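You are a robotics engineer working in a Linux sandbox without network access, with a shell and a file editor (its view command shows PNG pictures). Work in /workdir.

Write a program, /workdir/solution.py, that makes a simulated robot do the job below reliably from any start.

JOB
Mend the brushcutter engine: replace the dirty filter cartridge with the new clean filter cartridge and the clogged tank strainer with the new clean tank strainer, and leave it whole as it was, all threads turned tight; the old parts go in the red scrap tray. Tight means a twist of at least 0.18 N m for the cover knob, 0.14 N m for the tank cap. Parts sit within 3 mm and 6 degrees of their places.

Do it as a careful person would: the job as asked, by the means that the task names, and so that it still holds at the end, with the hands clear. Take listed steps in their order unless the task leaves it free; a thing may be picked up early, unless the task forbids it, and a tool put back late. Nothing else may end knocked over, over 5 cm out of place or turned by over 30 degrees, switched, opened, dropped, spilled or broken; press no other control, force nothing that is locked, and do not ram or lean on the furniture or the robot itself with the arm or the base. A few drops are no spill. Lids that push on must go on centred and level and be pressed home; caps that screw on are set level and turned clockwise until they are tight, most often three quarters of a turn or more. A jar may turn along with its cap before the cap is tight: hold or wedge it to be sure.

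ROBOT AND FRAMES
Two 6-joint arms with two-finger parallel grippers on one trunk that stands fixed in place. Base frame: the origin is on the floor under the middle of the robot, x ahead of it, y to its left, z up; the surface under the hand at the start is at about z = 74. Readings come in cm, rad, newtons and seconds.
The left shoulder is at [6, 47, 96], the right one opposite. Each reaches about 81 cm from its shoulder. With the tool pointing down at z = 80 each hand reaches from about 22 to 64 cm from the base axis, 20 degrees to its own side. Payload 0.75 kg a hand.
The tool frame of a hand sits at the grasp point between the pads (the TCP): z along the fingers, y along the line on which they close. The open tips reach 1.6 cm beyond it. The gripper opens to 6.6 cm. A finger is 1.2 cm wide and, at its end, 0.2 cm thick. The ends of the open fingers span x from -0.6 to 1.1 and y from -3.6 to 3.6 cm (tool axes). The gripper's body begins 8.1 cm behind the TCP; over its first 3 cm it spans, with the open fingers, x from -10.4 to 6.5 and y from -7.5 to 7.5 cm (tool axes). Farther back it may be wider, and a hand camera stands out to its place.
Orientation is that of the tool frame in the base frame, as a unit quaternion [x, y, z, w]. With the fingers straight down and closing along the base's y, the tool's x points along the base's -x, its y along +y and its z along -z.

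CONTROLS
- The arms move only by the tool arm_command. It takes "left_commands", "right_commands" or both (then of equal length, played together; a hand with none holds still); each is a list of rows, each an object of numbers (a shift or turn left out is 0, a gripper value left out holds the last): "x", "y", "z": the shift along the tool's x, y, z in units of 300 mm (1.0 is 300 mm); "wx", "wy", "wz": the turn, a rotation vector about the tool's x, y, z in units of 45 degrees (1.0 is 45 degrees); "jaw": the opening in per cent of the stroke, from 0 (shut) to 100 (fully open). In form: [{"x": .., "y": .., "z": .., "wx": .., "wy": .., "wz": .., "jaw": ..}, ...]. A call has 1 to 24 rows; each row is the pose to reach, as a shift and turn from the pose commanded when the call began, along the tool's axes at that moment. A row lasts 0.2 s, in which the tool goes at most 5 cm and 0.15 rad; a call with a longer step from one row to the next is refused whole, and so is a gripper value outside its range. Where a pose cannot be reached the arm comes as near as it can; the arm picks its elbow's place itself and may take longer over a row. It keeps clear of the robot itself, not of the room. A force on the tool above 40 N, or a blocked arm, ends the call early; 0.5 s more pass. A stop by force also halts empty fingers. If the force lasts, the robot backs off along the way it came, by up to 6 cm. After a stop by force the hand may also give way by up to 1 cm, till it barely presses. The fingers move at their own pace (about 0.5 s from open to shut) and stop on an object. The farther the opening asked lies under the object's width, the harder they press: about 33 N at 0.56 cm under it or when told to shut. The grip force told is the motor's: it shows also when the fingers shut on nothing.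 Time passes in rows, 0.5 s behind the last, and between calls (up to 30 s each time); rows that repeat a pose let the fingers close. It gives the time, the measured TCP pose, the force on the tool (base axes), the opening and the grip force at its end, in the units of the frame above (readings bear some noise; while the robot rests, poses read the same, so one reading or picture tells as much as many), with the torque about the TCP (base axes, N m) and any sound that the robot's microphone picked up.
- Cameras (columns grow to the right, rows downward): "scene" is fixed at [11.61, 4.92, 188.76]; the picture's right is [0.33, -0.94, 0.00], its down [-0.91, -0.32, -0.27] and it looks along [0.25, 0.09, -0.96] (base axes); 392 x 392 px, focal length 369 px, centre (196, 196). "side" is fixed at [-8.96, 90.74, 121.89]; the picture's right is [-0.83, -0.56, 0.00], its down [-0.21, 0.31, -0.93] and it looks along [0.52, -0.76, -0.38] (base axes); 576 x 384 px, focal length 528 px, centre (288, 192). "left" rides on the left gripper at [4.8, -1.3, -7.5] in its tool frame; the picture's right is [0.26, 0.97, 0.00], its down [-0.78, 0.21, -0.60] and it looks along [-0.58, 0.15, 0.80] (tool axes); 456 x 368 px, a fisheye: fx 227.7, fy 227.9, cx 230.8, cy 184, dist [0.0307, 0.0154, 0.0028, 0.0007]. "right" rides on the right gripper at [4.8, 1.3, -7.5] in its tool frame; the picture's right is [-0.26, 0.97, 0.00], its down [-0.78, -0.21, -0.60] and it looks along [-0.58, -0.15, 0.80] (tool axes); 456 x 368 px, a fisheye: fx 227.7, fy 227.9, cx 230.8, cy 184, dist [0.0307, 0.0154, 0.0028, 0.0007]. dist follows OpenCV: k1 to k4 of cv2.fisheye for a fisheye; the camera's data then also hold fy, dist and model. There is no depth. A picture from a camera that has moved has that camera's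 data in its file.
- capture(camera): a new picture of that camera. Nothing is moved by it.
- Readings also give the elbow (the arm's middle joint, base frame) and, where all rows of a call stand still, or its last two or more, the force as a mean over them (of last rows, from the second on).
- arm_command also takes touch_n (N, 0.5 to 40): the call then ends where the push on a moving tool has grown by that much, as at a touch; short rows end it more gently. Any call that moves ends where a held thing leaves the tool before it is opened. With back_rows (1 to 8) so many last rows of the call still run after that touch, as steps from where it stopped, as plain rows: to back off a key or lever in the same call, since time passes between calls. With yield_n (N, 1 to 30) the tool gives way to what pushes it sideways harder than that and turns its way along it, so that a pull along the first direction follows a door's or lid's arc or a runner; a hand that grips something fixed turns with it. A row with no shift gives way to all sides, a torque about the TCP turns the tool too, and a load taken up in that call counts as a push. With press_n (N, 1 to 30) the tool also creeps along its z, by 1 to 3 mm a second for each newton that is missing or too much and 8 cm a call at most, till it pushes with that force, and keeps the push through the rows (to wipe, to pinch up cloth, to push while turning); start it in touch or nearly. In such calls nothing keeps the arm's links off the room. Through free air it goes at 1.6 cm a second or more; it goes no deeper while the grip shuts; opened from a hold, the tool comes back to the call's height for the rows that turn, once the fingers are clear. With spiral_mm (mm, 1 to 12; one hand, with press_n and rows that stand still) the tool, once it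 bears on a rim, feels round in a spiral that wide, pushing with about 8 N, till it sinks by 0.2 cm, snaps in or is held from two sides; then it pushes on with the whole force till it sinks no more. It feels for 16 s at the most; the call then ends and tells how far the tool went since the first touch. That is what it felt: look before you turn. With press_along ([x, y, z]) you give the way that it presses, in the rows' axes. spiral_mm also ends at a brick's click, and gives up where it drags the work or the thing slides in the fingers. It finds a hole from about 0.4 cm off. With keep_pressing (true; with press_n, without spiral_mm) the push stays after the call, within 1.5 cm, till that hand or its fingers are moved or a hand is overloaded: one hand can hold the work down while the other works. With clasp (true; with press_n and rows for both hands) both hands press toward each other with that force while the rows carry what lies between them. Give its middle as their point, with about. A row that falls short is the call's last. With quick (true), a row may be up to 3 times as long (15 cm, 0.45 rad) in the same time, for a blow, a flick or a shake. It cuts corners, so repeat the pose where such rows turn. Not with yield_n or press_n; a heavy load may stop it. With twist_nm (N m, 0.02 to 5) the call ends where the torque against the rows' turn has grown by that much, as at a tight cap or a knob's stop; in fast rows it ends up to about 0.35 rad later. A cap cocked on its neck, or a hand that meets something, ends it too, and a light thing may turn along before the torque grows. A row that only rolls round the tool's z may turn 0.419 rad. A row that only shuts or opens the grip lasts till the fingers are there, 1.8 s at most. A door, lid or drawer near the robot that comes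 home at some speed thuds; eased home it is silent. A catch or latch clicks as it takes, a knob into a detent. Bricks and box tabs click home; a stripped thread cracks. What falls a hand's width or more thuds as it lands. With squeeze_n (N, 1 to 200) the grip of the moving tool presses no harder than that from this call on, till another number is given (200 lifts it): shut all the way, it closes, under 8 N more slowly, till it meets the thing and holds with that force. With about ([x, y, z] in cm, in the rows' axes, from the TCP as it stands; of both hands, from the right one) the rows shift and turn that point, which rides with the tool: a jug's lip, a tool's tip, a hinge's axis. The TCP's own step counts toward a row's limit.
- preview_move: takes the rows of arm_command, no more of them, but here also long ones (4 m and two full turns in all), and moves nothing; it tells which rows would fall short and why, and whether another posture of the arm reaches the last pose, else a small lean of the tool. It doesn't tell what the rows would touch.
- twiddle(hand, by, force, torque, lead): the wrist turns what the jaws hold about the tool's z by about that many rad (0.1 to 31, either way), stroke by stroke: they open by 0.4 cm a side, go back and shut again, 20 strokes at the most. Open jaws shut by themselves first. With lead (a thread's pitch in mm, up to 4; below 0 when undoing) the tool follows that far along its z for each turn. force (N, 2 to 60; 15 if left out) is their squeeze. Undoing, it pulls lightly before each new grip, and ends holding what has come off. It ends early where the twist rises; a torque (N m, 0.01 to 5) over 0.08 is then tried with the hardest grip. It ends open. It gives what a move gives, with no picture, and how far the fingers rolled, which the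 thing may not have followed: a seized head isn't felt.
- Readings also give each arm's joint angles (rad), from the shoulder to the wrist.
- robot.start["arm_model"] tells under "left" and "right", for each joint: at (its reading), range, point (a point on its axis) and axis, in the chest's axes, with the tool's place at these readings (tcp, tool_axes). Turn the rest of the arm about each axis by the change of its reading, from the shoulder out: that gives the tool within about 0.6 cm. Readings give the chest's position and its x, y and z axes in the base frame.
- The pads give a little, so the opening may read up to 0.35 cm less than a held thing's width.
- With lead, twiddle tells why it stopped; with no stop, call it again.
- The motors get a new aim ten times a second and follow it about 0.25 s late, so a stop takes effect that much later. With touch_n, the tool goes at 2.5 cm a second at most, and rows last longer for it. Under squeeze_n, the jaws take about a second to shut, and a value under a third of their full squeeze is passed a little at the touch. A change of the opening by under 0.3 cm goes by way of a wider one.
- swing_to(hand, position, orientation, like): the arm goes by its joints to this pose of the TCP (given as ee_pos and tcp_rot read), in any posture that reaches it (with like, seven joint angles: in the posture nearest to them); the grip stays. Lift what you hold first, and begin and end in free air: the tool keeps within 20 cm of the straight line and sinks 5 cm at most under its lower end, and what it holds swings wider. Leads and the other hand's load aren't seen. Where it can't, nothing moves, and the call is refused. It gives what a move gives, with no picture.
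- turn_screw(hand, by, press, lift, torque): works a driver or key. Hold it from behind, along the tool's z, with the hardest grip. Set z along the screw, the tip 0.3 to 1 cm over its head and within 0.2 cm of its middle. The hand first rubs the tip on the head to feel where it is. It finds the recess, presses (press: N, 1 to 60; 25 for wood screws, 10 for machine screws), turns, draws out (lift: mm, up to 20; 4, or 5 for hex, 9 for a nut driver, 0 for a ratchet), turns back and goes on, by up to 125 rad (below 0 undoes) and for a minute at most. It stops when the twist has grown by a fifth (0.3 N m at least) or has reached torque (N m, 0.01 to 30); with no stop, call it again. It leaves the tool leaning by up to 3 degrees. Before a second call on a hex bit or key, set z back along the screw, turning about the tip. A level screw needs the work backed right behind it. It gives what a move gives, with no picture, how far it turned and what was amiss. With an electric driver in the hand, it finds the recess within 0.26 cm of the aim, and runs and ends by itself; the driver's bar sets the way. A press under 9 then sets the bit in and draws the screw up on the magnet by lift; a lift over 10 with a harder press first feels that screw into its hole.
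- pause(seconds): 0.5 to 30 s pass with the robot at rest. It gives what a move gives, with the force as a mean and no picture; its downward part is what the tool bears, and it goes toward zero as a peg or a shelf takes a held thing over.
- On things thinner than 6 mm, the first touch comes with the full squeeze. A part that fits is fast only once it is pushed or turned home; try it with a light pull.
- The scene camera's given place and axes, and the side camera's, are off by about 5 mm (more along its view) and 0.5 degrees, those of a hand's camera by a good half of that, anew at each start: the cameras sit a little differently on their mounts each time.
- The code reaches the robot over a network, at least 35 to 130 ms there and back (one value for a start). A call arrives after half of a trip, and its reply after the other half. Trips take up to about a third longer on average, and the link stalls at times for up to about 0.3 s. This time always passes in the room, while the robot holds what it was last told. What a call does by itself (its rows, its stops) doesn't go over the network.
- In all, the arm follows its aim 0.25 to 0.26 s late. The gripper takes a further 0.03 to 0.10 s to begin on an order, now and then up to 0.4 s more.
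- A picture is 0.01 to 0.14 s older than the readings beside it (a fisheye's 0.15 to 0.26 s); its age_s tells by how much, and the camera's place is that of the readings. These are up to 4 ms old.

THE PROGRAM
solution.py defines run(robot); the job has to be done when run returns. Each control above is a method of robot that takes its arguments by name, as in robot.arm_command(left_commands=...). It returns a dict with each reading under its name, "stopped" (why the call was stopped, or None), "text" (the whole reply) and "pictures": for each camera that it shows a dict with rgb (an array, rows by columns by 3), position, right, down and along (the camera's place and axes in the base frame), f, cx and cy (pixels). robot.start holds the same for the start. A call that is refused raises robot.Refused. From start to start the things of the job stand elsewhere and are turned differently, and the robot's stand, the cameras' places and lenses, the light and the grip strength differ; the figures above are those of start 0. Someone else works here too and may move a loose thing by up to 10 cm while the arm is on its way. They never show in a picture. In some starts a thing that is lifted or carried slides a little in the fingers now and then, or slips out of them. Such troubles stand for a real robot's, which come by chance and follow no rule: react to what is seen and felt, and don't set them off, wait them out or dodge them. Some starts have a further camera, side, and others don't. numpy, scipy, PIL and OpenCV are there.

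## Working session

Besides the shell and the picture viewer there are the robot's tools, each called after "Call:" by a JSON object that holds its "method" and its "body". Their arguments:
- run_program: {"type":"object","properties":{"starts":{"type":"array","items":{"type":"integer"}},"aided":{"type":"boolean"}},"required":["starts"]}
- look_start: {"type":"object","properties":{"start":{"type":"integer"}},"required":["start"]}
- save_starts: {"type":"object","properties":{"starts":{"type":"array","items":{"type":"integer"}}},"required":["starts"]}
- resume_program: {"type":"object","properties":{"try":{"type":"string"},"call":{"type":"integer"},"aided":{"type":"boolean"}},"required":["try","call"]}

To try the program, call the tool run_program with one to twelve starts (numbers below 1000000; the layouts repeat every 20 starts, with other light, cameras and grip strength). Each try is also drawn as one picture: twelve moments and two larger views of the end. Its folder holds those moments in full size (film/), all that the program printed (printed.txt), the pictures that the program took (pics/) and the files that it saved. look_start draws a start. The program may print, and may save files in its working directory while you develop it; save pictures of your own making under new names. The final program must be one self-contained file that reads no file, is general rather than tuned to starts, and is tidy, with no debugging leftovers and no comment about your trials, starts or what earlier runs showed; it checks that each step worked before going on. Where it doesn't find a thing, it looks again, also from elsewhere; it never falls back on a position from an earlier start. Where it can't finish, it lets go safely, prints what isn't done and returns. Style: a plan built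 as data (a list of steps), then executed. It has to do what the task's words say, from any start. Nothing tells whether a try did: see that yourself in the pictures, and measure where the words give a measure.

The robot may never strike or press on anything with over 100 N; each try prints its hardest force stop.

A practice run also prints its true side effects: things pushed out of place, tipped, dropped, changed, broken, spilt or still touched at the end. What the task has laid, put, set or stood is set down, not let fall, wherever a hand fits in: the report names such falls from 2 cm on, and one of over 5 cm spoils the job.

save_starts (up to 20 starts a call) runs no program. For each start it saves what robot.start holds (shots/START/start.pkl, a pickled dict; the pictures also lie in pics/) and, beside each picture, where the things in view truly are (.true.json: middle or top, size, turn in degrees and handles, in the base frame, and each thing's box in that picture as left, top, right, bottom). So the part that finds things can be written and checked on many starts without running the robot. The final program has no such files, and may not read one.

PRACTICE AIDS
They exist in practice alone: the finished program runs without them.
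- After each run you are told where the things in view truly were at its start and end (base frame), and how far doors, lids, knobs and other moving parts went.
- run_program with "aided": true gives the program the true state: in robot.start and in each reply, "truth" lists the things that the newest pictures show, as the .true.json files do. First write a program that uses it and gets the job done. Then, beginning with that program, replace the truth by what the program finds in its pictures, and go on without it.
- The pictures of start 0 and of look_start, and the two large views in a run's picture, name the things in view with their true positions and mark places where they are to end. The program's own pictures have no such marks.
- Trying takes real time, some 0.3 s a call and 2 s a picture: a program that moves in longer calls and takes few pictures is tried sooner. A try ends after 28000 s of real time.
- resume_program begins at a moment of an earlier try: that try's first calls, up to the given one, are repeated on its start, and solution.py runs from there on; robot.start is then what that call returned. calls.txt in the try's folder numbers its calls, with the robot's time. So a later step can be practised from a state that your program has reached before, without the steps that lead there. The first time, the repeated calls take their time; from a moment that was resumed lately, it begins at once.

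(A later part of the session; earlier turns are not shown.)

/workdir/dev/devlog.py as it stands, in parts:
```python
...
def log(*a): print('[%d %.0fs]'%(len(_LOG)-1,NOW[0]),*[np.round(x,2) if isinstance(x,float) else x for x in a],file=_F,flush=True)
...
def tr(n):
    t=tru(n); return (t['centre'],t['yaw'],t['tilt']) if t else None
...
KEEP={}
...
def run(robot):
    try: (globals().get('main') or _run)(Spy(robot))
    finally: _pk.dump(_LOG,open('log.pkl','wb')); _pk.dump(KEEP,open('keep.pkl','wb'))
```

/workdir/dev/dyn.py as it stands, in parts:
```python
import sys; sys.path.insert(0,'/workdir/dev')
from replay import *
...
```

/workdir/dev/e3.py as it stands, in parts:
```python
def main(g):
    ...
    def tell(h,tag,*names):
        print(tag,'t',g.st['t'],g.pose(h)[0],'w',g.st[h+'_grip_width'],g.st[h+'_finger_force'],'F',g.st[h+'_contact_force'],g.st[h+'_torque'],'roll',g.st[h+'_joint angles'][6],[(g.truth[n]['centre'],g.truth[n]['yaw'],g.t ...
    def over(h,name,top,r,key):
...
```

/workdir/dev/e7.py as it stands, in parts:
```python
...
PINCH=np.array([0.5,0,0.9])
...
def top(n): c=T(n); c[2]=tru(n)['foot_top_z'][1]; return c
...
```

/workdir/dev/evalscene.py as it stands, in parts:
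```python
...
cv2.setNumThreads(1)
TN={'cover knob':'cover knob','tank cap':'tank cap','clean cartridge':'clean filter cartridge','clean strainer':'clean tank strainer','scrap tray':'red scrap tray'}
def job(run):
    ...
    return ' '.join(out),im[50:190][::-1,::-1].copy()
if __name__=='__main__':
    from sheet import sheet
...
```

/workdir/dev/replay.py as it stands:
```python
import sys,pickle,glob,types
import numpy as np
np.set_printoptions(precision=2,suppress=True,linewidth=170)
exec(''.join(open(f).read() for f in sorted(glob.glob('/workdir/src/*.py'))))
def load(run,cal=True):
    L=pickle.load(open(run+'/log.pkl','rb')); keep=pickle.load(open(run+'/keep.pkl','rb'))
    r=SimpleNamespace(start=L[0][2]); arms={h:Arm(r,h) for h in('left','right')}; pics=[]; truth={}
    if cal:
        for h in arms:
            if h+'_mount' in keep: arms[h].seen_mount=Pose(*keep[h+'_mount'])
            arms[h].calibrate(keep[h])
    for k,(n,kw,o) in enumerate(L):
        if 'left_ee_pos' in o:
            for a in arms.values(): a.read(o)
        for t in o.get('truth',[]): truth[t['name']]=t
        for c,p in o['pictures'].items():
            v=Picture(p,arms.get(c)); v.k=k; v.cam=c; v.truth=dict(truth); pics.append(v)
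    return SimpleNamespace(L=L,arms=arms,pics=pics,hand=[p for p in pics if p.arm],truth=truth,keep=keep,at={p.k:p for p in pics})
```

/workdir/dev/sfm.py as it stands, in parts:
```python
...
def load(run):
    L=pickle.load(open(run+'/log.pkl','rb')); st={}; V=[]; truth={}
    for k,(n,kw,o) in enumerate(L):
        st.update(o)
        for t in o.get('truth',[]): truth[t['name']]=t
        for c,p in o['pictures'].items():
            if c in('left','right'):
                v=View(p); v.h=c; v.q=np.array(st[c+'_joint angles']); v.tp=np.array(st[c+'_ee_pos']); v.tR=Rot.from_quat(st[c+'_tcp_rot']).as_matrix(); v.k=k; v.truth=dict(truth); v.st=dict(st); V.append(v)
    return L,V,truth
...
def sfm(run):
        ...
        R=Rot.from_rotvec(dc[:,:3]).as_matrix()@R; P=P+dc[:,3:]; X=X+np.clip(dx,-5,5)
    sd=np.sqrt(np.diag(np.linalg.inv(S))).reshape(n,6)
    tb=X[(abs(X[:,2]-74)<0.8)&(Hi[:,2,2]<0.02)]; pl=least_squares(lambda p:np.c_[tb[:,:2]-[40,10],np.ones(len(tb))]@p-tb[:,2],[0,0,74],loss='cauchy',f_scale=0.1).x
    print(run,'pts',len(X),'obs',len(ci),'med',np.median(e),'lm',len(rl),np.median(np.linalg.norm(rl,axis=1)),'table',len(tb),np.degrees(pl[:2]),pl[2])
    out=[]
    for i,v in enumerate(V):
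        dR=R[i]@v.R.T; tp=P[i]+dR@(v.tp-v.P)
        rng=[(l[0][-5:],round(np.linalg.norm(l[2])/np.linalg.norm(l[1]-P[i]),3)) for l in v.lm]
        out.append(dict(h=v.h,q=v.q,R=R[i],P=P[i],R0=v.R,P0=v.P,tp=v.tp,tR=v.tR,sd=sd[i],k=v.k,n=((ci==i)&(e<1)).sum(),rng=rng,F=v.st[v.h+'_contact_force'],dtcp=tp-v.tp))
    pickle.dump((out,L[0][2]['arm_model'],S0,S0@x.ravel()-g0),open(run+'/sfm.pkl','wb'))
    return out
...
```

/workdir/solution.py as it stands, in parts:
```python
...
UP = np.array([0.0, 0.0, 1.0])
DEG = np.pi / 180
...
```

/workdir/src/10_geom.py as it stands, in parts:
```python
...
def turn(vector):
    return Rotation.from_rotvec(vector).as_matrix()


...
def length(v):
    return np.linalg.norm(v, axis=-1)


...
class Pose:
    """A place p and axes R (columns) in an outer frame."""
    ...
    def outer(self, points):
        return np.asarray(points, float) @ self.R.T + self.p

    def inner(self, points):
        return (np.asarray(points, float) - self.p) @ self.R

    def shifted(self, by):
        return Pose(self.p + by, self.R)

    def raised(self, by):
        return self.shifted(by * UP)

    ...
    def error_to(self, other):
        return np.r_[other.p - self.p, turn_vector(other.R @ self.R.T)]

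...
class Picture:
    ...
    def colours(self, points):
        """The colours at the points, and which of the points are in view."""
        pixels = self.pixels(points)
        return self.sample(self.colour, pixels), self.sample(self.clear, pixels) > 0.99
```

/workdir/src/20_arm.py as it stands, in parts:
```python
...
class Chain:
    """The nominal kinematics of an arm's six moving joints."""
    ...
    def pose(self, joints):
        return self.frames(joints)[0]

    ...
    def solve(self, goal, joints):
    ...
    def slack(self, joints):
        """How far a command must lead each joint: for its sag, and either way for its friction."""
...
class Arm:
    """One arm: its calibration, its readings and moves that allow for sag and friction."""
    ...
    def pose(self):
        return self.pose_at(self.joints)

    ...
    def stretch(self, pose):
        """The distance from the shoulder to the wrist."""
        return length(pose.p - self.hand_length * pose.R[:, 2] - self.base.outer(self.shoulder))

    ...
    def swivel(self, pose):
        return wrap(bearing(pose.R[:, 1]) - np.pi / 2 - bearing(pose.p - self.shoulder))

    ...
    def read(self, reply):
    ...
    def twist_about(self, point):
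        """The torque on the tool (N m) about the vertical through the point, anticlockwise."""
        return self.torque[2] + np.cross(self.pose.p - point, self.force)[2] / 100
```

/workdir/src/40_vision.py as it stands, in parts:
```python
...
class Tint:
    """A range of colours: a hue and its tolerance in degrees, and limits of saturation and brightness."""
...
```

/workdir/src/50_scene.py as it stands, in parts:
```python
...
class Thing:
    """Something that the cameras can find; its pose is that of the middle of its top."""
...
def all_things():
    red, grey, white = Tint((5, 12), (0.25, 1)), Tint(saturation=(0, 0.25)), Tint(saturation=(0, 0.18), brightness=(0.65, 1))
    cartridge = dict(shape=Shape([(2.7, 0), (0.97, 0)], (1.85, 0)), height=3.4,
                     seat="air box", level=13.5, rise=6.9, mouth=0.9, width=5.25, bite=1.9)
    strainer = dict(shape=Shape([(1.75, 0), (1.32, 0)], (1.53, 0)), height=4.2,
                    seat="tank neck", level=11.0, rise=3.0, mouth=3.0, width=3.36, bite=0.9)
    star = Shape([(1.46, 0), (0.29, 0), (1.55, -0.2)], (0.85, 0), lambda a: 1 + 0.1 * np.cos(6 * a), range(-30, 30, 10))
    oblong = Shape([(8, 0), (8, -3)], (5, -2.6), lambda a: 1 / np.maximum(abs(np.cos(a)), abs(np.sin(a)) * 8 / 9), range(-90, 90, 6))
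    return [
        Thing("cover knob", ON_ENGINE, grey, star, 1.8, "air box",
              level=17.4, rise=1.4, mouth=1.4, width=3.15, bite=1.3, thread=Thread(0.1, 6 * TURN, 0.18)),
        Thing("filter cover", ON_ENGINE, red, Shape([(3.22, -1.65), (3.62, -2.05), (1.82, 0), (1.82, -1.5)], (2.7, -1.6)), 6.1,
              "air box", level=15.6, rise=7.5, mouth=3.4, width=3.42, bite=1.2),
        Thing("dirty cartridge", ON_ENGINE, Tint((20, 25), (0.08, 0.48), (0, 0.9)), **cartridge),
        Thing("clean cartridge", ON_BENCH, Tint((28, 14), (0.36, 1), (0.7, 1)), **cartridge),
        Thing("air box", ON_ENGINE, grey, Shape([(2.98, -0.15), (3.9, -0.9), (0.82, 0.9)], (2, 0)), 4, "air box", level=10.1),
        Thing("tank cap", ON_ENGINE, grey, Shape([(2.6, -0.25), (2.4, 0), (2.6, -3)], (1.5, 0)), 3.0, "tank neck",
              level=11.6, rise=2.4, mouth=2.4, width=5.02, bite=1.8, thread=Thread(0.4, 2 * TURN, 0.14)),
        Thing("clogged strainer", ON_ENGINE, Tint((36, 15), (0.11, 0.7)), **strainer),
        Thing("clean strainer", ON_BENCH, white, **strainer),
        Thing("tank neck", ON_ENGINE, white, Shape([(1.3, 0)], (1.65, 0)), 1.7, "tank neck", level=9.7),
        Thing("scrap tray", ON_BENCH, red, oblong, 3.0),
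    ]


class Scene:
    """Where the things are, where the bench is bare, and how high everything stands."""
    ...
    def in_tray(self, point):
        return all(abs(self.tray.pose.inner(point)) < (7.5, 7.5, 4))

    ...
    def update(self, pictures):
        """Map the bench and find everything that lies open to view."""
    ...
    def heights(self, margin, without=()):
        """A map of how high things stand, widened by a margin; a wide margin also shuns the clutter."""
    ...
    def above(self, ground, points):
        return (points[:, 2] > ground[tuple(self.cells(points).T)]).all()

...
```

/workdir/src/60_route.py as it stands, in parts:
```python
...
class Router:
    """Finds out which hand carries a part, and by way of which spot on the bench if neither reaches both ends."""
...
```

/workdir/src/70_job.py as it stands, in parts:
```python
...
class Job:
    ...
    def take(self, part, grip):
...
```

```bash
cd /workdir && python3 -c "
import json
for t in json.load(open('shots/0/pics/000_scene.true.json'))['things']: print(t)
for s in range(20):
    T={}
    import glob
    for f in glob.glob('shots/%d/pics/*.true.json'%s):
        for t in json.load(open(f))['things']: T[t['name']]=t
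    print(s,len(T),[(n[:9],T[n]['centre'][:2]) for n in ('cover knob','tank cap','clean filter cartridge','clean tank strainer','red scrap tray','service parts tray') if n in T])
"
```

```text
{'name': 'brushcutter engine', 'centre': [37.3, 7.6, 83.1], 'size': [31.0, 17.0, 18.3], 'yaw': -86.0, 'tilt': 0, 'foot_top_z': [74.0, 92.3], 'box': [165, 178, 269, 253]}
{'name': 'clean filter cartridge', 'centre': [50.4, 30.7, 75.7], 'size': [5.4, 5.4, 3.4], 'yaw': -38.0, 'tilt': 0, 'foot_top_z': [74.0, 77.4], 'box': [162, 149, 173, 165]}
{'name': 'clean tank strainer', 'centre': [25.0, 42.4, 76.1], 'size': [3.5, 3.5, 4.2], 'yaw': 33.0, 'tilt': 0, 'foot_top_z': [74.0, 78.2], 'box': [94, 209, 107, 221]}
{'name': 'filter cover', 'centre': [38.1, -2.4, 86.5], 'size': [7.3, 7.3, 6.1], 'yaw': -86.0, 'tilt': 0, 'foot_top_z': [83.5, 89.6], 'box': [242, 201, 268, 229]}
{'name': 'cover knob', 'centre': [38.1, -2.4, 90.5], 'size': [3.4, 3.4, 1.8], 'yaw': -86.0, 'tilt': 0, 'foot_top_z': [89.6, 91.4], 'box': [251, 205, 264, 217]}
{'name': 'tank cap', 'centre': [35.0, 18.0, 84.1], 'size': [5.2, 5.2, 3.0], 'yaw': -86.0, 'tilt': 0, 'foot_top_z': [82.6, 85.6], 'box': [175, 195, 193, 214]}
{'name': 'engine scrap', 'top': [44.4, -21.7, 74.4], 'size': [15.4, 17.4], 'yaw': -117.0}
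{'name': 'red scrap tray', 'centre': [44.4, -21.7, 75.5], 'size': [16.0, 18.0, 3.0], 'yaw': -117.0, 'tilt': 0, 'foot_top_z': [74.0, 77.0], 'box': [277, 212, 355, 261]}
{'name': 'service parts tray', 'centre': [37.5, 34.0, 74.6], 'size': [15.0, 17.0, 1.2], 'yaw': -90.0, 'tilt': 0, 'foot_top_z': [74.0, 75.2], 'box': [112, 176, 170, 220]}
0 9 [('cover kno', [38.1, -2.4]), ('tank cap', [35.0, 18.0]), ('clean fil', [50.4, 30.7]), ('clean tan', [25.0, 42.4]), ('red scrap', [44.4, -21.7]), ('service p', [37.5, 34.0])]
1 8 [('cover kno', [40.9, -2.2]), ('tank cap', [44.5, 18.0]), ('clean fil', [30.7, 30.4]), ('clean tan', [47.4, 35.8]), ('red scrap', [49.2, -24.8])]
2 9 [('cover kno', [48.1, -3.9]), ('tank cap', [44.6, 16.4]), ('clean fil', [31.3, 18.4]), ('clean tan', [42.7, 43.2]), ('red scrap', [49.9, -23.3]), ('service p', [44.9, 33.1])]
3 9 [('cover kno', [38.6, -1.3]), ('tank cap', [37.8, 19.2]), ('clean fil', [29.4, 29.9]), ('clean tan', [58.1, 42.2]), ('red scrap', [50.7, -22.4]), ('service p', [42.5, 34.0])]
4 7 [('cover kno', [45.1, 1.2]), ('tank cap', [47.5, 21.6]), ('clean fil', [29.9, 33.3]), ('clean tan', [30.9, 42.5])]
5 8 [('cover kno', [45.3, 1.6]), ('tank cap', [40.5, 21.6]), ('clean fil', [36.4, 35.6]), ('clean tan', [42.0, 43.8]), ('service p', [48.3, 39.2])]
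6 8 [('cover kno', [43.6, -2.3]), ('tank cap', [45.9, 18.2]), ('clean fil', [47.3, 35.4]), ('clean tan', [30.0, 28.8]), ('red scrap', [38.7, -22.9])]
7 9 [('cover kno', [33.6, 2.4]), ('tank cap', [33.6, 23.0]), ('clean fil', [48.5, 22.5]), ('clean tan', [50.3, 33.5]), ('red scrap', [41.6, -17.5]), ('service p', [33.5, 40.4])]
8 8 [('cover kno', [51.6, 3.1]), ('tank cap', [40.2, 20.2]), ('clean fil', [42.8, 34.9]), ('clean tan', [58.6, 43.4]), ('service p', [45.3, 39.0])]
9 9 [('cover kno', [49.6, -3.6]), ('tank cap', [45.1, 16.5]), ('clean fil', [41.5, 42.5]), ('clean tan', [32.0, 23.3]), ('red scrap', [39.3, -22.8]), ('service p', [37.6, 38.0])]
10 9 [('cover kno', [43.0, -2.4]), ('tank cap', [39.1, 17.8]), ('clean fil', [30.2, 31.8]), ('clean tan', [34.4, 43.7]), ('red scrap', [47.8, -21.4]), ('service p', [41.3, 33.8])]
11 10 [('cover kno', [41.8, -3.6]), ('tank cap', [45.0, 16.7]), ('clean fil', [41.6, 38.7]), ('clean tan', [33.5, 42.9]), ('red scrap', [48.2, -23.9]), ('service p', [41.2, 34.8])]
12 8 [('cover kno', [44.8, 1.5]), ('tank cap', [46.0, 22.0]), ('clean fil', [44.9, 44.5]), ('clean tan', [57.8, 35.1]), ('service p', [43.8, 41.7])]
13 9 [('cover kno', [45.1, -3.7]), ('tank cap', [47.5, 16.7]), ('clean fil', [54.1, 28.4]), ('clean tan', [29.4, 31.5]), ('red scrap', [43.2, -23.5]), ('service p', [42.5, 34.0])]
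14 9 [('cover kno', [47.8, -2.1]), ('tank cap', [38.8, 16.4]), ('clean fil', [55.9, 31.8]), ('clean tan', [35.1, 39.8]), ('red scrap', [44.1, -23.5]), ('service p', [41.1, 35.2])]
15 9 [('cover kno', [47.0, -1.9]), ('tank cap', [47.4, 18.6]), ('clean fil', [30.4, 19.7]), ('clean tan', [54.0, 28.1]), ('red scrap', [44.6, -21.9]), ('service p', [42.5, 34.0])]
16 9 [('cover kno', [38.5, -2.5]), ('tank cap', [39.4, 18.1]), ('clean fil', [30.1, 42.1]), ('clean tan', [45.0, 43.7]), ('red scrap', [48.6, -25.2]), ('service p', [42.5, 34.0])]
17 8 [('cover kno', [49.2, 1.1]), ('tank cap', [50.9, 21.6]), ('clean fil', [46.6, 37.7]), ('clean tan', [40.8, 46.3]), ('service p', [45.2, 42.0])]
18 9 [('cover kno', [47.0, -2.0]), ('tank cap', [42.7, 18.1]), ('clean fil', [41.4, 35.3]), ('clean tan', [55.8, 34.6]), ('red scrap', [47.1, -23.2]), ('service p', [38.2, 34.9])]
19 10 [('cover kno', [37.9, -3.5]), ('tank cap', [39.1, 17.1]), ('clean fil', [55.5, 18.7]), ('clean tan', [29.6, 36.2]), ('red scrap', [45.2, -24.8]), ('service p', [44.1, 37.9])]
```

```bash
cd /workdir && cat > dev/mock.py <<'EOF'
"""Offline mock: ideal arms, simple contacts and threads, vision from the truth."""
import sys,json,time,traceback; sys.path.insert(0,'/workdir/dev')
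import replay as M
from replay import *
cv2.setNumThreads(1)
TN={'cover knob':'cover knob','tank cap':'tank cap','clean cartridge':'clean filter cartridge','clean strainer':'clean tank strainer','scrap tray':'red scrap tray'}
class Refused(Exception): pass
class Mock:
    Refused=Refused
    def __init__(s,n,events=()):
        s.start=pickle.load(open('/workdir/shots/%d/start.pkl'%n,'rb')); s.T=T={}; s.events=dict(events)
        for f in glob.glob('/workdir/shots/%d/pics/*.true.json'%n):
            for t in json.load(open(f))['things']: T[t['name']]=t
        T.setdefault('red scrap tray',dict(centre=[T['brushcutter engine']['centre'][0]+6,-19,75.5],yaw=-100,foot_top_z=[74,77]))
        T.setdefault('service parts tray',dict(centre=[42,36,74],yaw=-90))
        s.arm={h:Arm(s,h) for h in('left','right')}; s.q={h:a.joints.copy() for h,a in s.arm.items()}
        s.cmd={h:a.command for h,a in s.arm.items()}; s.open={h:6.6 for h in s.arm}; s.F={h:np.zeros(3) for h in s.arm}; s.tau={h:0 for h in s.arm}
        s.th={t.name:t for t in all_things()}; s.held={}; s.t=0; s.calls=0; s.pics=0; s.notes=[]; s.lifts=0
        for k,m in TN.items(): s.th[k].pose=Pose([*T[m]['centre'][:2],T[m]['foot_top_z'][1]],turn(T[m]['yaw']*DEG*UP) if k=='scrap tray' else np.eye(3))
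        for t in s.th.values():
            if t.pose is None: t.pose=Pose([*s.th['cover knob' if t.seat=='air box' else 'tank cap'].pose.p[:2],74+t.level])
        s.world=Scene(); s.world.things=s.th; s.world.tray=s.th['scrap tray']; s.world.known=True
        e=T['brushcutter engine']; p=T['service parts tray']; G=Scene.GRID
        s.front=min(e['centre'][0]-16,s.th['clean cartridge'].pose.p[0]-4,s.th['clean strainer'].pose.p[0]-4,30)
        def rect(t,a,b): return (abs(Pose(t['centre'],turn(t['yaw']*DEG*UP)).inner(G)[...,:2])<(a,b)).all(-1)
        s.bare=(G[...,0]>s.front)&(G[...,0]<62)&(G[...,1]>-42)&(G[...,1]<58)&~rect(e,15.5,8.5)&~rect(p,7.5,8.5)&~rect(T['red scrap tray'],8.5,9.5)
        s.minq4=9; s.maxst=0; s.maxdq=0; s.near=99
    def note(s,*a): s.notes.append('%.0f '%s.t+' '.join(map(str,a)))
    def reply(s,stopped=None,pics={}):
        o=dict(stopped=stopped,t=s.t,pictures=pics); s.calls+=1; s.t+=.12
        for h,a in s.arm.items():
            j=np.zeros(7); j[Chain.MOVING]=s.q[h]
            o.update({h+'_joint angles':j,h+'_ee_pos':a.chain.pose(s.q[h]).p,h+'_grip_width':s.open[h],h+'_finger_force':0,h+'_contact_force':s.F[h],h+'_torque':[0,0,s.tau[h]]})
        return o
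    def pause(s,seconds): s.t+=seconds; return s.reply()
    def capture(s,camera): s.pics+=1; return s.reply(pics={camera:s.start['pictures'][camera]})
    def support(s,t,p):
        seat=s.th[t.seat].pose.p
        if length((p-seat)[:2])<.4: return ON_ENGINE,74+t.level+(t.thread.undone/TURN*t.thread.pitch if t.thread else 0)
        if s.world.in_tray(np.r_[p[:2],76]): return IN_TRAY,74.4+t.height
        return ON_BENCH,74+t.height
    def arm_command(s,quick=False,twist_nm=None,squeeze_n=None,**kw):
        (k,rows),=kw.items(); h=k[:-9]; a=s.arm[h]; base=last=s.cmd[h]; assert 1<=len(rows)<=24
        P=[base*Pose([30*r[c] for c in 'xyz'],turn([np.pi/4*r['w'+c] for c in 'xyz'])) for r in rows]
        for p in P:
            d=length(last.error_to(p).reshape(2,3)); last=p
            if (d>np.array([5,.15])*(3 if quick else 1)).any(): raise Refused('row too long %s'%d)
        s.t+=.5; ground=s.world.heights(0.01,[t for t in s.th.values() if t.name in('air box','scrap tray')])
        for p,r in zip(P,rows):
            s.t+=.2; s.cmd[h]=p; old=a.chain.pose(s.q[h]); sag,fr=a.chain.slack(s.q[h]); want=a.chain.solve(p,s.q[h]+sag)-sag
            q=np.clip(s.q[h],want-fr,want+fr); new=a.chain.pose(q); s.F[h]=np.zeros(3); s.tau[h]=0
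            if h in s.held:
                t,rel=s.held[h]; top=new.outer(rel); place,z=s.support(t,top)
                if t.thread and place==ON_ENGINE and (top[2]<z+.1 or t.thread.undone<t.thread.length-.2):
                    u=t.thread.undone+old.error_to(new)[5]; t.thread.undone=float(np.clip(u,-.5,t.thread.length)); s.tau[h]=max(.3-u,0)*1.5
                    place,z=s.support(t,top)
                    if t.thread.undone<t.thread.length-.2 and top[2]>z: s.F[h][2]=(z-top[2])*15; new=new.raised(z-top[2])
                if top[2]<z: s.F[h][2]=(z-top[2])*15; new=new.raised(z-top[2])
                q=a.chain.solve(new,q); t.pose=Pose(new.outer(rel))
                if t.pose.p[2]>z+1.5 and s.events.get(('slip',s.lifts)) is not None and length((t.pose.p-s.from_)[:2])>=s.events[('slip',s.lifts)]:
                    del s.events[('slip',s.lifts)]; t.pose=Pose([*t.pose.p[:2],z]); t.place=place; del s.held[h]; s.open[h]=0; s.q[h]=q; s.cmd[h]=new; s.note('SLIP',t.name,t.pose.p,place); return s.reply('a held thing left the tool')
            s.maxdq=max(s.maxdq,abs(q-s.q[h]).max()); s.q[h]=q; s.minq4=min(s.minq4,q[4]); s.maxst=max(s.maxst,a.stretch(new))
            if ((a.chain.range-q[:,None])*(-1,1)).min()<0: s.note('RANGE',h,q)
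            if not s.world.above(ground,new.outer(HAND)): s.note('HIT',h,new.p)
            o='left' if h=='right' else 'right'; s.near=min(s.near,length(new.p-s.arm[o].chain.pose(s.q[o]).p))
            if 'jaw' in r:
                s.t+=.8; s.open[h]=r['jaw']*.066
                if r['jaw']>50 and h in s.held:
                    t,_=s.held.pop(h); t.place,z=s.support(t,t.pose.p)
                    if t.pose.p[2]>z+.3: s.note('DROP',t.name,t.pose.p[2]-z)
                    t.pose=Pose([*t.pose.p[:2],z])
                    if t.place!=ON_ENGINE: s.note(h[0],t.name,'->',t.pose.p[:2].round())
                elif r['jaw']<50:
                    for t in sorted(s.th.values(),key=lambda t:-t.pose.p[2]):
                        if t.width and length((new.outer(PINCH)-t.pose.p)*(1,1,.5))<1: s.held[h]=(t,new.inner(t.pose.p)); s.open[h]=t.width; s.lifts+=not(t.thread and t.place==ON_ENGINE); t.place=IN_HAND; s.from_=t.pose.p; break
            if twist_nm and s.tau[h]>twist_nm: s.cmd[h]=new; return s.reply('the torque grew')
        return s.reply()
def job(arg):
    n,events=arg; m=Mock(n,events); t0=time.time()
    def sightings(self,picture,guess,span,tilt=0):
        p=copy(m.th[self.name].pose); p.score=.9
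        if tilt>.01: p.R=guess.R
        ok=length((p.p-guess.p)[:2])<span+.5 and abs(p.p[2]-guess.p[2])<1.5 and picture.colours(p.outer(self.shape.points))[1].mean()>.2
        return [p] if ok else []
    def map_bench(self,pictures): self.bare=m.bare; self.wood=Tint()
    Thing.sightings=sightings; Scene.map_bench=map_bench
    M.find_mount=lambda *a:None; M.calibrate=lambda *a:(np.zeros((0,3)),0); M.fit=lambda pic,shape,guess,*a,**k:guess
    M.print=m.note
    if not hasattr(Router,'_fl'): Router._fl=Router.first_leg
    def fl(self,part,place,takes):
        c=time.process_time(); l=Router._fl(self,part,place,takes)
        m.note('  leg',part.name,l.take.arm.side[0],'lean %.0f sw %.0f±%.0f -> %.0f±%.0f'%tuple(np.degrees([l.take.lean,l.take.swivel,l.take.swing,l.put.swivel,l.put.swing])),'cost %.1f cpu %.1f'%(l.cost,time.process_time()-c)); return l
    Router.first_leg=fl
    try: M.run(m)
    except Exception: m.note(traceback.format_exc())
    return '== %d front %.0f t=%.0f calls %d pics %d minq4 %.2f stretch %.1f dq %.2f near %.0f cpu %.0f\n'%(n,m.front,m.t,m.calls,m.pics,m.minq4,m.maxst,m.maxdq,m.near,time.time()-t0)+'\n'.join(l for l in m.notes if V or not('leg' in l or '->' in l))[:4000]
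if __name__=='__main__':
    from multiprocessing import Pool
    V='-v' in sys.argv; ev=[eval(a[2:]) for a in sys.argv if a.startswith('-e')]; N=[int(a) for a in sys.argv[1:] if a[0]!='-'] or range(20)
    for o in Pool(2).imap(job,[(n,ev[0] if ev else {}) for n in N]): print(o,flush=True)
EOF
time python3 dev/mock.py -v 0 9
```

```text
== 0 front 21 t=521 calls 404 pics 109 minq4 0.71 stretch 57.9 dq 0.36 near 34 cpu 27
49   leg cover knob r lean 10 sw 0±80 -> 0±0 cost 5.5 cpu 1.9
215 DROP cover knob 16.177390007207734
215 r cover knob -> [38. -3.]
219 take off cover knob: the cover knob isn't where it was expected
274   leg cover knob r lean 10 sw 0±80 -> 0±0 cost 5.5 cpu 1.8
279 take off cover knob: the cover knob isn't where it was expected
333   leg cover knob r lean 10 sw 0±80 -> 0±0 cost 5.5 cpu 2.2
338 take off cover knob: the cover knob isn't where it was expected
391   leg cover knob r lean 10 sw 0±80 -> 0±0 cost 5.5 cpu 1.6
396 take off cover knob: the cover knob isn't where it was expected
449   leg cover knob r lean 10 sw 0±80 -> 0±0 cost 5.5 cpu 1.7
454 take off cover knob: the cover knob isn't where it was expected
508   leg cover knob r lean 10 sw 0±80 -> 0±0 cost 5.5 cpu 1.8
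513 take off cover knob: the cover knob isn't where it was expected
521 Not done: take off cover knob; take off filter cover; scrap dirty cartridge; fit clean cartridge; fit filter cover; fit cover knob; tighten cover knob; take off tank cap; scrap clogged strainer; fit clean strainer; fit tank cap; tighten tank cap
== 9 front 28 t=456 calls 388 pics 106 minq4 0.71 stretch 57.5 dq 0.39 near 27 cpu 19
50   leg cover knob r lean 25 sw 0±40 -> 0±0 cost 9.5 cpu 1.4
145 DROP cover knob 15.817226981264241
145 r cover knob -> [49. -3.]
148 take off cover knob: the cover knob isn't where it was expected
203   leg cover knob r lean 25 sw 0±40 -> 0±0 cost 9.6 cpu 0.9
208 take off cover knob: the cover knob isn't where it was expected
263   leg cover knob r lean 25 sw 0±40 -> 0±0 cost 9.6 cpu 0.9
268 take off cover knob: the cover knob isn't where it was expected
323   leg cover knob r lean 25 sw 0±40 -> 0±0 cost 9.6 cpu 0.9
327 take off cover knob: the cover knob isn't where it was expected
382   leg cover knob r lean 25 sw 0±40 -> 0±0 cost 9.6 cpu 0.7
387 take off cover knob: the cover knob isn't where it was expected
442   leg cover knob r lean 25 sw 0±40 -> 0±0 cost 9.6 cpu 0.9
447 take off cover knob: the cover knob isn't where it was expected
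456 Not done: take off cover knob; take off filter cover; scrap dirty cartridge; fit clean cartridge; fit filter cover; fit cover knob; tighten cover knob; take off tank cap; scrap clogged strainer; fit clean strainer; fit tank cap; tighten tank cap
real	0m29.070s
user	0m44.866s
sys	0m1.311s
```

```bash
cd /workdir && python3 - <<'EOF'
s=open('dev/mock.py').read()
s=s.replace("t,rel=s.held[h]; top=new.outer(rel); place,z=s.support(t,top)\n","""t,rel=s.held[h]; top=new.outer(rel); place,z=s.support(t,t.pose.p)
                if place==ON_ENGINE and top[2]<74+t.level+t.mouth: d=(s.th[t.seat].pose.p-top)*(1,1,0); s.side=max(s.side,length(d)); new=new.shifted(d); top=top+d
                place,z=s.support(t,top)
""").replace("s.minq4=9;","s.minq4=9; s.side=0;").replace("near %.0f cpu","near %.0f side %.2f cpu").replace("m.near,time","m.near,m.side,time")
open('dev/mock.py','w').write(s)
EOF
time python3 dev/mock.py -v 0 9
```

```text
== 0 front 21 t=916 calls 625 pics 106 minq4 0.26 stretch 58.0 dq 0.36 near 34 side 0.23 cpu 36
49   leg cover knob r lean 10 sw 0±80 -> 0±0 cost 5.5 cpu 2.0
244 r cover knob -> [ 55. -35.]
246   leg filter cover r lean 10 sw 0±0 -> 0±0 cost 4.5 cpu 2.0
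253 HIT right [38.2  -2.26 91.16]
253 HIT right [38.2  -2.26 91.16]
253 HIT right [38.2  -2.26 91.16]
254 HIT right [38.26 -2.18 90.56]
254 HIT right [38.26 -2.18 90.56]
254 HIT right [38.26 -2.18 90.56]
255 HIT right [38.3  -2.13 90.17]
255 HIT right [38.3  -2.13 90.17]
255 HIT right [38.3  -2.13 90.17]
256 HIT right [38.3  -2.13 90.17]
280 r filter cover -> [ 37. -35.]
280 HIT right [ 37.18 -34.93  81.44]
282   leg dirty cartridge r lean 10 sw 40±0 -> 0±0 cost 1.7 cpu 0.5
290 HIT right [38.08 -2.06 87.37]
290 HIT right [38.08 -2.06 87.37]
290 HIT right [38.08 -2.06 87.37]
291 HIT right [38.08 -2.06 87.37]
312 r dirty cartridge -> [ 43. -18.]
315   leg clean cartridge l lean 15 sw 0±0 -> -10±0 cost 3.8 cpu 0.1
325 HIT left [50.54 30.65 77.72]
325 HIT left [50.54 30.65 77.72]
325 HIT left [50.54 30.65 77.72]
326 HIT left [50.64 30.61 77.33]
326 HIT left [50.63 30.61 77.33]
326 HIT left [50.63 30.61 77.33]
327 HIT left [50.63 30.61 77.33]
352 HIT left [38.11 -2.44 88.19]
352 HIT left [38.02 -2.25 88.96]
354   leg filter cover r lean 10 sw 0±0 -> 0±0 cost 1.0 cpu 0.1
363 HIT right [ 37.17 -34.93  81.66]
363 HIT right [ 37.16 -34.94  81.65]
363 HIT right [ 37.16 -34.94  81.65]
364 HIT right [ 37.25 -34.91  81.06]
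364 HIT right [ 37.25 -34.91  81.05]
364 HIT right [ 37.25 -34.91  81.05]
365 HIT right [ 37.29 -34.89  80.65]
365 HIT right [ 37.29 -34.89  80.65]
365 HIT right [ 37.29 -34.89  80.65]
366 HIT right [ 37.29 -34.89  80.65]
395 HIT right [38.19 -2.27 90.93]
397   leg cover knob r lean 10 sw 0±0 -> 0±80 cost 3.5 cpu 1.0
624   leg tank cap l lean 0 sw -0±140 -> 0±0 cost 1.4 cpu 1.5
650 HIT left [35.45 18.3  85.71]
651 HIT left [35.45 17.76 85.71]
652 HIT left [34.73 17.58 85.71]
652 HIT left [34.62 17.67 85.71]
668 HIT left [35.45 18.29 86.02]
668 HIT left [35.44 17.76 86.02]
670 HIT left [34.72 17.58 86.02]
670 HIT left [34.62 17.66 86.02]
702 l tank cap -> [53. 23.]
705   leg clogged strainer l lean 10 sw 0±0 -> 0±0 cost 13.3 cpu 2.5
735 l clogged strainer -> [25. -7.]
738   leg clogged strainer r lean 10 sw 40±0 -> 30±0 cost 2.3 cpu 0.1
771 r clogged strainer -> [ 46. -25.]
774   leg clean strainer l lean 10 sw -20±0 -> 0±0 cost 1.4 cpu 0.1
813   leg tank cap l lean 0 sw 0±0 -> -0±140 cost 0.5 cpu 0.7
869 HIT left [34.71 17.55 85.2 ]
870 HIT left [35.24 17.56 85.2 ]
871 HIT left [35.41 18.29 85.18]
871 HIT left [35.32 18.39 85.18]
890 HIT left [34.73 17.58 85.58]
892 HIT left [35.45 18.3  85.58]
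916 Done: both parts are renewed and the engine is closed.
== 9 front 28 t=1075 calls 782 pics 133 minq4 0.29 stretch 57.9 dq 0.48 near 27 side 0.33 cpu 35
50   leg cover knob r lean 25 sw 0±40 -> 0±0 cost 9.5 cpu 0.7
322 r cover knob -> [ 55. -31.]
325   leg filter cover r lean 25 sw 0±0 -> 0±0 cost 6.5 cpu 0.4
331 HIT right [49.35 -3.84 91.23]
331 HIT right [49.35 -3.84 91.23]
331 HIT right [49.35 -3.84 91.23]
332 HIT right [49.53 -3.67 90.68]
332 HIT right [49.53 -3.67 90.68]
332 HIT right [49.53 -3.67 90.68]
333 HIT right [49.65 -3.55 90.32]
333 HIT right [49.65 -3.55 90.32]
334 HIT right [49.65 -3.55 90.32]
334 HIT right [49.65 -3.55 90.32]
355 r filter cover -> [ 55. -15.]
356 HIT right [ 54.77 -15.15  81.52]
358   leg dirty cartridge r lean 30 sw -10±0 -> -30±0 cost 3.8 cpu 0.8
363 HIT right [48.87 -4.11 89.06]
363 HIT right [49.18 -3.89 88.41]
363 HIT right [49.18 -3.89 88.4 ]
364 HIT right [49.18 -3.89 88.4 ]
364 HIT right [49.42 -3.72 87.89]
365 HIT right [49.42 -3.72 87.88]
365 HIT right [49.42 -3.72 87.88]
366 HIT right [49.59 -3.61 87.54]
366 HIT right [49.59 -3.61 87.54]
366 HIT right [49.59 -3.61 87.54]
367 HIT right [49.59 -3.61 87.54]
388 r dirty cartridge -> [ 38. -19.]
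391   leg clean cartridge l lean 15 sw 0±0 -> 60±0 cost 15.3 cpu 2.1
425 l clean cartridge -> [33.  1.]
428   leg clean cartridge r lean 30 sw -10±0 -> -10±0 cost 3.5 cpu 0.1
440 HIT right [32.86  0.83 77.79]
440 HIT right [32.86  0.83 77.78]
440 HIT right [32.86  0.83 77.78]
465 HIT right [49.31 -3.89 88.21]
465 HIT right [48.92 -4.07 88.9 ]
467   leg filter cover r lean 25 sw 0±0 -> 0±0 cost 2.6 cpu 0.1
471 HIT right [ 54.7  -15.19  81.73]
472 HIT right [ 54.7  -15.19  81.72]
472 HIT right [ 54.7  -15.19  81.72]
473 HIT right [ 54.92 -15.05  81.18]
473 HIT right [ 54.92 -15.06  81.18]
473 HIT right [ 54.92 -15.06  81.18]
474 HIT right [ 55.06 -14.96  80.82]
474 HIT right [ 55.06 -14.96  80.81]
474 HIT right [ 55.06 -14.96  80.81]
475 HIT right [ 55.06 -14.96  80.81]
505 HIT right [49.41 -3.79 91.02]
507   leg cover knob r lean 25 sw 0±0 -> 0±40 cost 8.2 cpu 0.4
784   leg tank cap l lean 0 sw -0±140 -> 0±0 cost 1.7 cpu 1.3
862 l tank cap -> [53. 43.]
865   leg clogged strainer l lean 10 sw 0±0 -> 70±0 cost 11.3 cpu 2.1
893 l clogged strainer -> [33. -1.]
896   leg clogged strainer r lean 15 sw -10±0 -> 40±0 cost 2.4 cpu 0.1
928 r clogged strainer -> [ 41. -26.]
931   leg clean strainer l lean 10 sw 0±0 -> 0±0 cost 1.0 cpu 0.1
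971   leg tank cap l lean 0 sw 0±0 -> -0±140 cost 0.5 cpu 0.8
1075 Done: both parts are renewed and the engine is closed.
real	0m36.500s
user	1m10.079s
sys	0m1.099s
```

```bash
cd /workdir && sed -i "s/if t.name in('air box','scrap tray')\])/if t.name in('air box','scrap tray') or length((t.pose.p-P[-1].p)[:2])<4 or length((t.pose.p-P[0].p)[:2])<4])/" dev/mock.py && time python3 dev/mock.py 2>&1 | cut -c1-220 | awk '/HIT/{n++; if(n>2) next} !/HIT/{n=0} {print}'
```

```text
== 0 front 21 t=916 calls 625 pics 106 minq4 0.26 stretch 58.0 dq 0.36 near 34 side 0.23 cpu 36
916 Done: both parts are renewed and the engine is closed.
== 1 front 27 t=956 calls 665 pics 113 minq4 0.28 stretch 57.9 dq 0.36 near 29 side 0.35 cpu 35
956 Done: both parts are renewed and the engine is closed.
== 2 front 27 t=1003 calls 715 pics 122 minq4 0.28 stretch 58.1 dq 0.36 near 27 side 0.34 cpu 28
1003 Done: both parts are renewed and the engine is closed.
== 3 front 23 t=959 calls 665 pics 113 minq4 0.26 stretch 57.8 dq 0.36 near 34 side 0.23 cpu 34
959 Done: both parts are renewed and the engine is closed.
== 4 front 26 t=1016 calls 721 pics 122 minq4 0.28 stretch 57.9 dq 0.60 near 42 side 0.35 cpu 26
1016 Done: both parts are renewed and the engine is closed.
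== 5 front 28 t=1027 calls 724 pics 122 minq4 0.25 stretch 58.3 dq 0.36 near 40 side 0.20 cpu 28
1027 Done: both parts are renewed and the engine is closed.
== 6 front 26 t=995 calls 695 pics 118 minq4 0.35 stretch 58.1 dq 0.38 near 32 side 0.35 cpu 31
995 Done: both parts are renewed and the engine is closed.
== 7 front 18 t=861 calls 565 pics 94 minq4 0.64 stretch 57.9 dq 0.36 near 34 side 0.27 cpu 34
861 Done: both parts are renewed and the engine is closed.
== 8 front 30 t=1080 calls 779 pics 132 minq4 0.17 stretch 57.9 dq 0.76 near 41 side 0.20 cpu 29
1080 Done: both parts are renewed and the engine is closed.
== 9 front 28 t=1075 calls 782 pics 133 minq4 0.29 stretch 57.9 dq 0.48 near 27 side 0.33 cpu 29
1075 Done: both parts are renewed and the engine is closed.
== 10 front 26 t=1026 calls 723 pics 123 minq4 0.25 stretch 57.8 dq 0.88 near 35 side 0.21 cpu 41
1026 Done: both parts are renewed and the engine is closed.
== 11 front 28 t=958 calls 665 pics 113 minq4 0.33 stretch 57.9 dq 0.49 near 31 side 0.35 cpu 38
958 Done: both parts are renewed and the engine is closed.
== 12 front 30 t=1026 calls 723 pics 122 minq4 0.25 stretch 58.0 dq 0.36 near 37 side 0.34 cpu 26
1026 Done: both parts are renewed and the engine is closed.
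== 13 front 25 t=989 calls 694 pics 118 minq4 0.29 stretch 58.1 dq 0.46 near 31 side 0.31 cpu 30
989 Done: both parts are renewed and the engine is closed.
== 14 front 28 t=652 calls 541 pics 132 minq4 0.28 stretch 57.6 dq 0.39 near 32 side 0.05 cpu 96
391 fit clean cartridge: there is no room for the clean cartridge on the bench
447 fit clean cartridge: there is no room for the clean cartridge on the bench
497 fit clean cartridge: there is no room for the clean cartridge on the bench
547 fit clean cartridge: there is no room for the clean cartridge on the bench
597 fit clean cartridge: there is no room for the clean cartridge on the bench
648 fit clean cartridge: there is no room for the clean cartridge on the bench
652 Not done: fit clean cartridge; fit filter cover; fit cover knob; tighten cover knob; take off tank cap; scrap clogged strainer; fit clean strainer; fit tank cap; tighten tank cap
== 15 front 26 t=1042 calls 754 pics 128 minq4 0.28 stretch 57.9 dq 0.67 near 35 side 0.32 cpu 30
1042 Done: both parts are renewed and the engine is closed.
== 16 front 24 t=911 calls 623 pics 106 minq4 0.27 stretch 58.1 dq 0.36 near 36 side 0.23 cpu 36
911 Done: both parts are renewed and the engine is closed.
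== 17 front 30 t=1019 calls 728 pics 123 minq4 0.17 stretch 57.4 dq 0.72 near 43 side 0.30 cpu 37
1019 Done: both parts are renewed and the engine is closed.
== 18 front 30 t=621 calls 505 pics 126 minq4 0.24 stretch 57.5 dq 0.48 near 25 side 0.05 cpu 75
359 fit clean cartridge: there is no room for the clean cartridge on the bench
415 fit clean cartridge: there is no room for the clean cartridge on the bench
465 fit clean cartridge: there is no room for the clean cartridge on the bench
516 fit clean cartridge: there is no room for the clean cartridge on the bench
566 fit clean cartridge: there is no room for the clean cartridge on the bench
616 fit clean cartridge: there is no room for the clean cartridge on the bench
621 Not done: fit clean cartridge; fit filter cover; fit cover knob; tighten cover knob; take off tank cap; scrap clogged strainer; fit clean strainer; fit tank cap; tighten tank cap
== 19 front 23 t=847 calls 564 pics 94 minq4 0.31 stretch 58.1 dq 0.36 near 33 side 0.26 cpu 29
847 Done: both parts are renewed and the engine is closed.
real	6m28.917s
user	11m29.687s
sys	0m8.740s
```

```bash
cd /workdir && cat > dev/trace.py <<'EOF'

# ---- development tracing
_TN={'cover knob':'cover knob','tank cap':'tank cap','clean cartridge':'clean filter cartridge','dirty cartridge':'dirty filter cartridge','clean strainer':'clean tank strainer','clogged strainer':'clogged tank strainer','scrap tray':'red scrap tray','filter cover':'filter cover'}
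def _top(n):
    t=TRUTH.get(_TN.get(n))
    if t: return np.r_[t['centre'][:2],t['foot_top_z'][1]],t['tilt']
    e=TRUTH.get('brushcutter engine')
    if e and n in Scene.SEATS: return Pose([*e['centre'][:2],83.9],turn(e['yaw']*DEG*UP)).outer(Scene.SEATS[n]),e['tilt']
    return np.zeros(3),None
def _wrap(cls,name,after=None,before=None):
    f=getattr(cls,name)
    def g(*a,**k):
        if before: before(*a,**k)
        try: o=f(*a,**k)
        except Exception as e: log('   xx',name,type(e).__name__,str(e)[:90]); raise
        if after: after(o,*a,**k)
        return o
    setattr(cls,name,g)
def _surveyed(o,j,attempt):
    if 'nsurvey' not in KEEP: KEEP['nsurvey']=len(_LOG)-1; KEEP['bare']=j.scene.bare; KEEP['clutter']=j.scene.clutter; KEEP['things']={n:(t.pose.p,t.pose.R) for n,t in j.scene.things.items()}
    for n,t in j.scene.things.items(): log('  at',n,t.place,t.pose.p,'err',t.pose.p-_top(n)[0])
_cal=calibrate
def calibrate(arms,pics):
    o=_cal(arms,pics); KEEP['spots']=o[0]; log('calibrated',len(o[0]),o[1]/DEG)
    for a in arms: KEEP[a.side]=a.errors; KEEP[a.side+'_mount']=(a.seen_mount.p,a.seen_mount.R)
    return o
_wrap(Job,'survey',_surveyed)
_wrap(Job,'perform',before=lambda j,v,n: log('STEP',v,n,tr('brushcutter')))
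_wrap(Router,'first_leg',lambda l,r,part,*a: log(' leg',part.name,l.take.arm.side,'lean %.0f sw %.0f+-%.0f -> %.0f+-%.0f'%tuple(np.degrees([l.take.lean,l.take.swivel,l.take.swing,l.put.swivel,l.put.swing])),l.site.place,l.site.top))
_wrap(Job,'locate',lambda o,j,t,*a,**k: log('  saw',t.name,t.pose.p,'err',t.pose.p-_top(t.name)[0],'score',getattr(t.pose,'score',0.),'tilt',_top(t.name)[1]))
_wrap(Job,'measure_hold',lambda o,j,p: log('  hold',j.hold.top,'lean %.1f'%(j.hold.lean/DEG),'err',p.tool.outer(j.hold.top)-_top(j.hold.part.name)[0],'tilt %.1f'%((p.tool*j.hold.pose).tilt/DEG),_top(j.hold.part.name)[1],o))
_wrap(Arm,'approach',lambda o,a,g,*r,**k: log('  approach',g.p,'off',a.pose.p-g.p,'deg',np.degrees(g.error_to(a.pose)[3:]).round(1),'F',a.force))
_wrap(Arm,'lower',lambda o,a,*r,**k: log('  lower',o,a.pose.p,'F',a.force))
_wrap(Arm,'lift',lambda o,a,*r,**k: log('  lift',o,a.pose.p,'F',a.force))
_wrap(Arm,'rub',lambda o,a,*r,**k: log('  RUB',r,a.pose.p,'F',a.force))
_wrap(Job,'pinch',lambda o,j,a,part,*r,**k: log('  pinch',a.opening,a.grip_force,'top in tool',a.pose.inner(part.pose.p),'F',a.force))
_wrap(Job,'stroke',lambda o,j,a,part,ang,**k: log('  stroke %.0f undone %.0f'%(ang/DEG,part.thread.undone/DEG),'F',a.force,'tw',a.twist_about(part.pose.p),a.opening))
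_wrap(Job,'wrench',lambda o,j,part,g: log('  wrench',o,g.arm.twist_about(part.pose.p),g.arm.torque,g.arm.force,'swivel %.0f'%((g.arm.swivel(g.arm.pose)-g.swivel)/DEG)))
_wrap(Job,'set_down',before=lambda j,a,level,*r: log('  set down to',level))
_wrap(Job,'recover',before=lambda j: log('RECOVER'))
EOF
sed -i 's/Shape(\[(8, 0), (8, -3)\]/Shape([(7.85, 0), (7.85, -3)]/' src/50_scene.py
python3 dev/evalscene.py runs/009_start{0,1,2,9} runs/006_start{8,17}
```

```text
009_start0 16s 49 [-0.7  0.3 -0.1] [-0.6  0.2 -0. ] [-0.6  0.3  0. ] [-0.6  0.1  0.1] [-0.6  0.2 -0.2] -0 0.1
009_start1 18s 29 [ 0.1 -0.1 -0.1] [ 0.1  0.1 -0.1] [0.2 0.2 0. ] [ 0.1  0.1 -0.1] [ 0.1 -0.1 -0.2] -0 -0.5
009_start2 18s 54 [-0.1 -0.1  0. ] [-0.1  0.1  0.1] [-0.   0.1  0.1] [-0.   0.   0.2] [-0.4  0.2 -0.4] -1 -0.6
009_start9 18s 44 [ 0.  -0.2 -0. ] [ 0.4 -0.2 -0.1] [ 0.5 -0.3 -0.1] [ 0.4 -0.1  0.2] [-0.3 -0.3 -0.1] -1 -0.8
006_start8 20s 37 [ 0.4 -0.3 -0.1] [ 0.1 -0.1  0.1] [ 0.2 -0.1 -0.1] [ 0.2 -0.   0.1] [ 0.3 -0.3 -0.4] 0 -0.5
006_start17 20s 32 [-0.2 -0.1  0. ] [-0.1  0.  -0.2] [-0.   0.  -0.1] [-0.  -0.  -0.1] [-0.3 -0.  -0.2] -0 -0.3
```

```bash
cd /workdir && cat src/*.py dev/devlog.py dev/trace.py > solution.py && python3 -c "
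import os; os.chdir('/workdir/tmp'); exec(open('../solution.py').read()); print('ok')"
```

```text
ok
```

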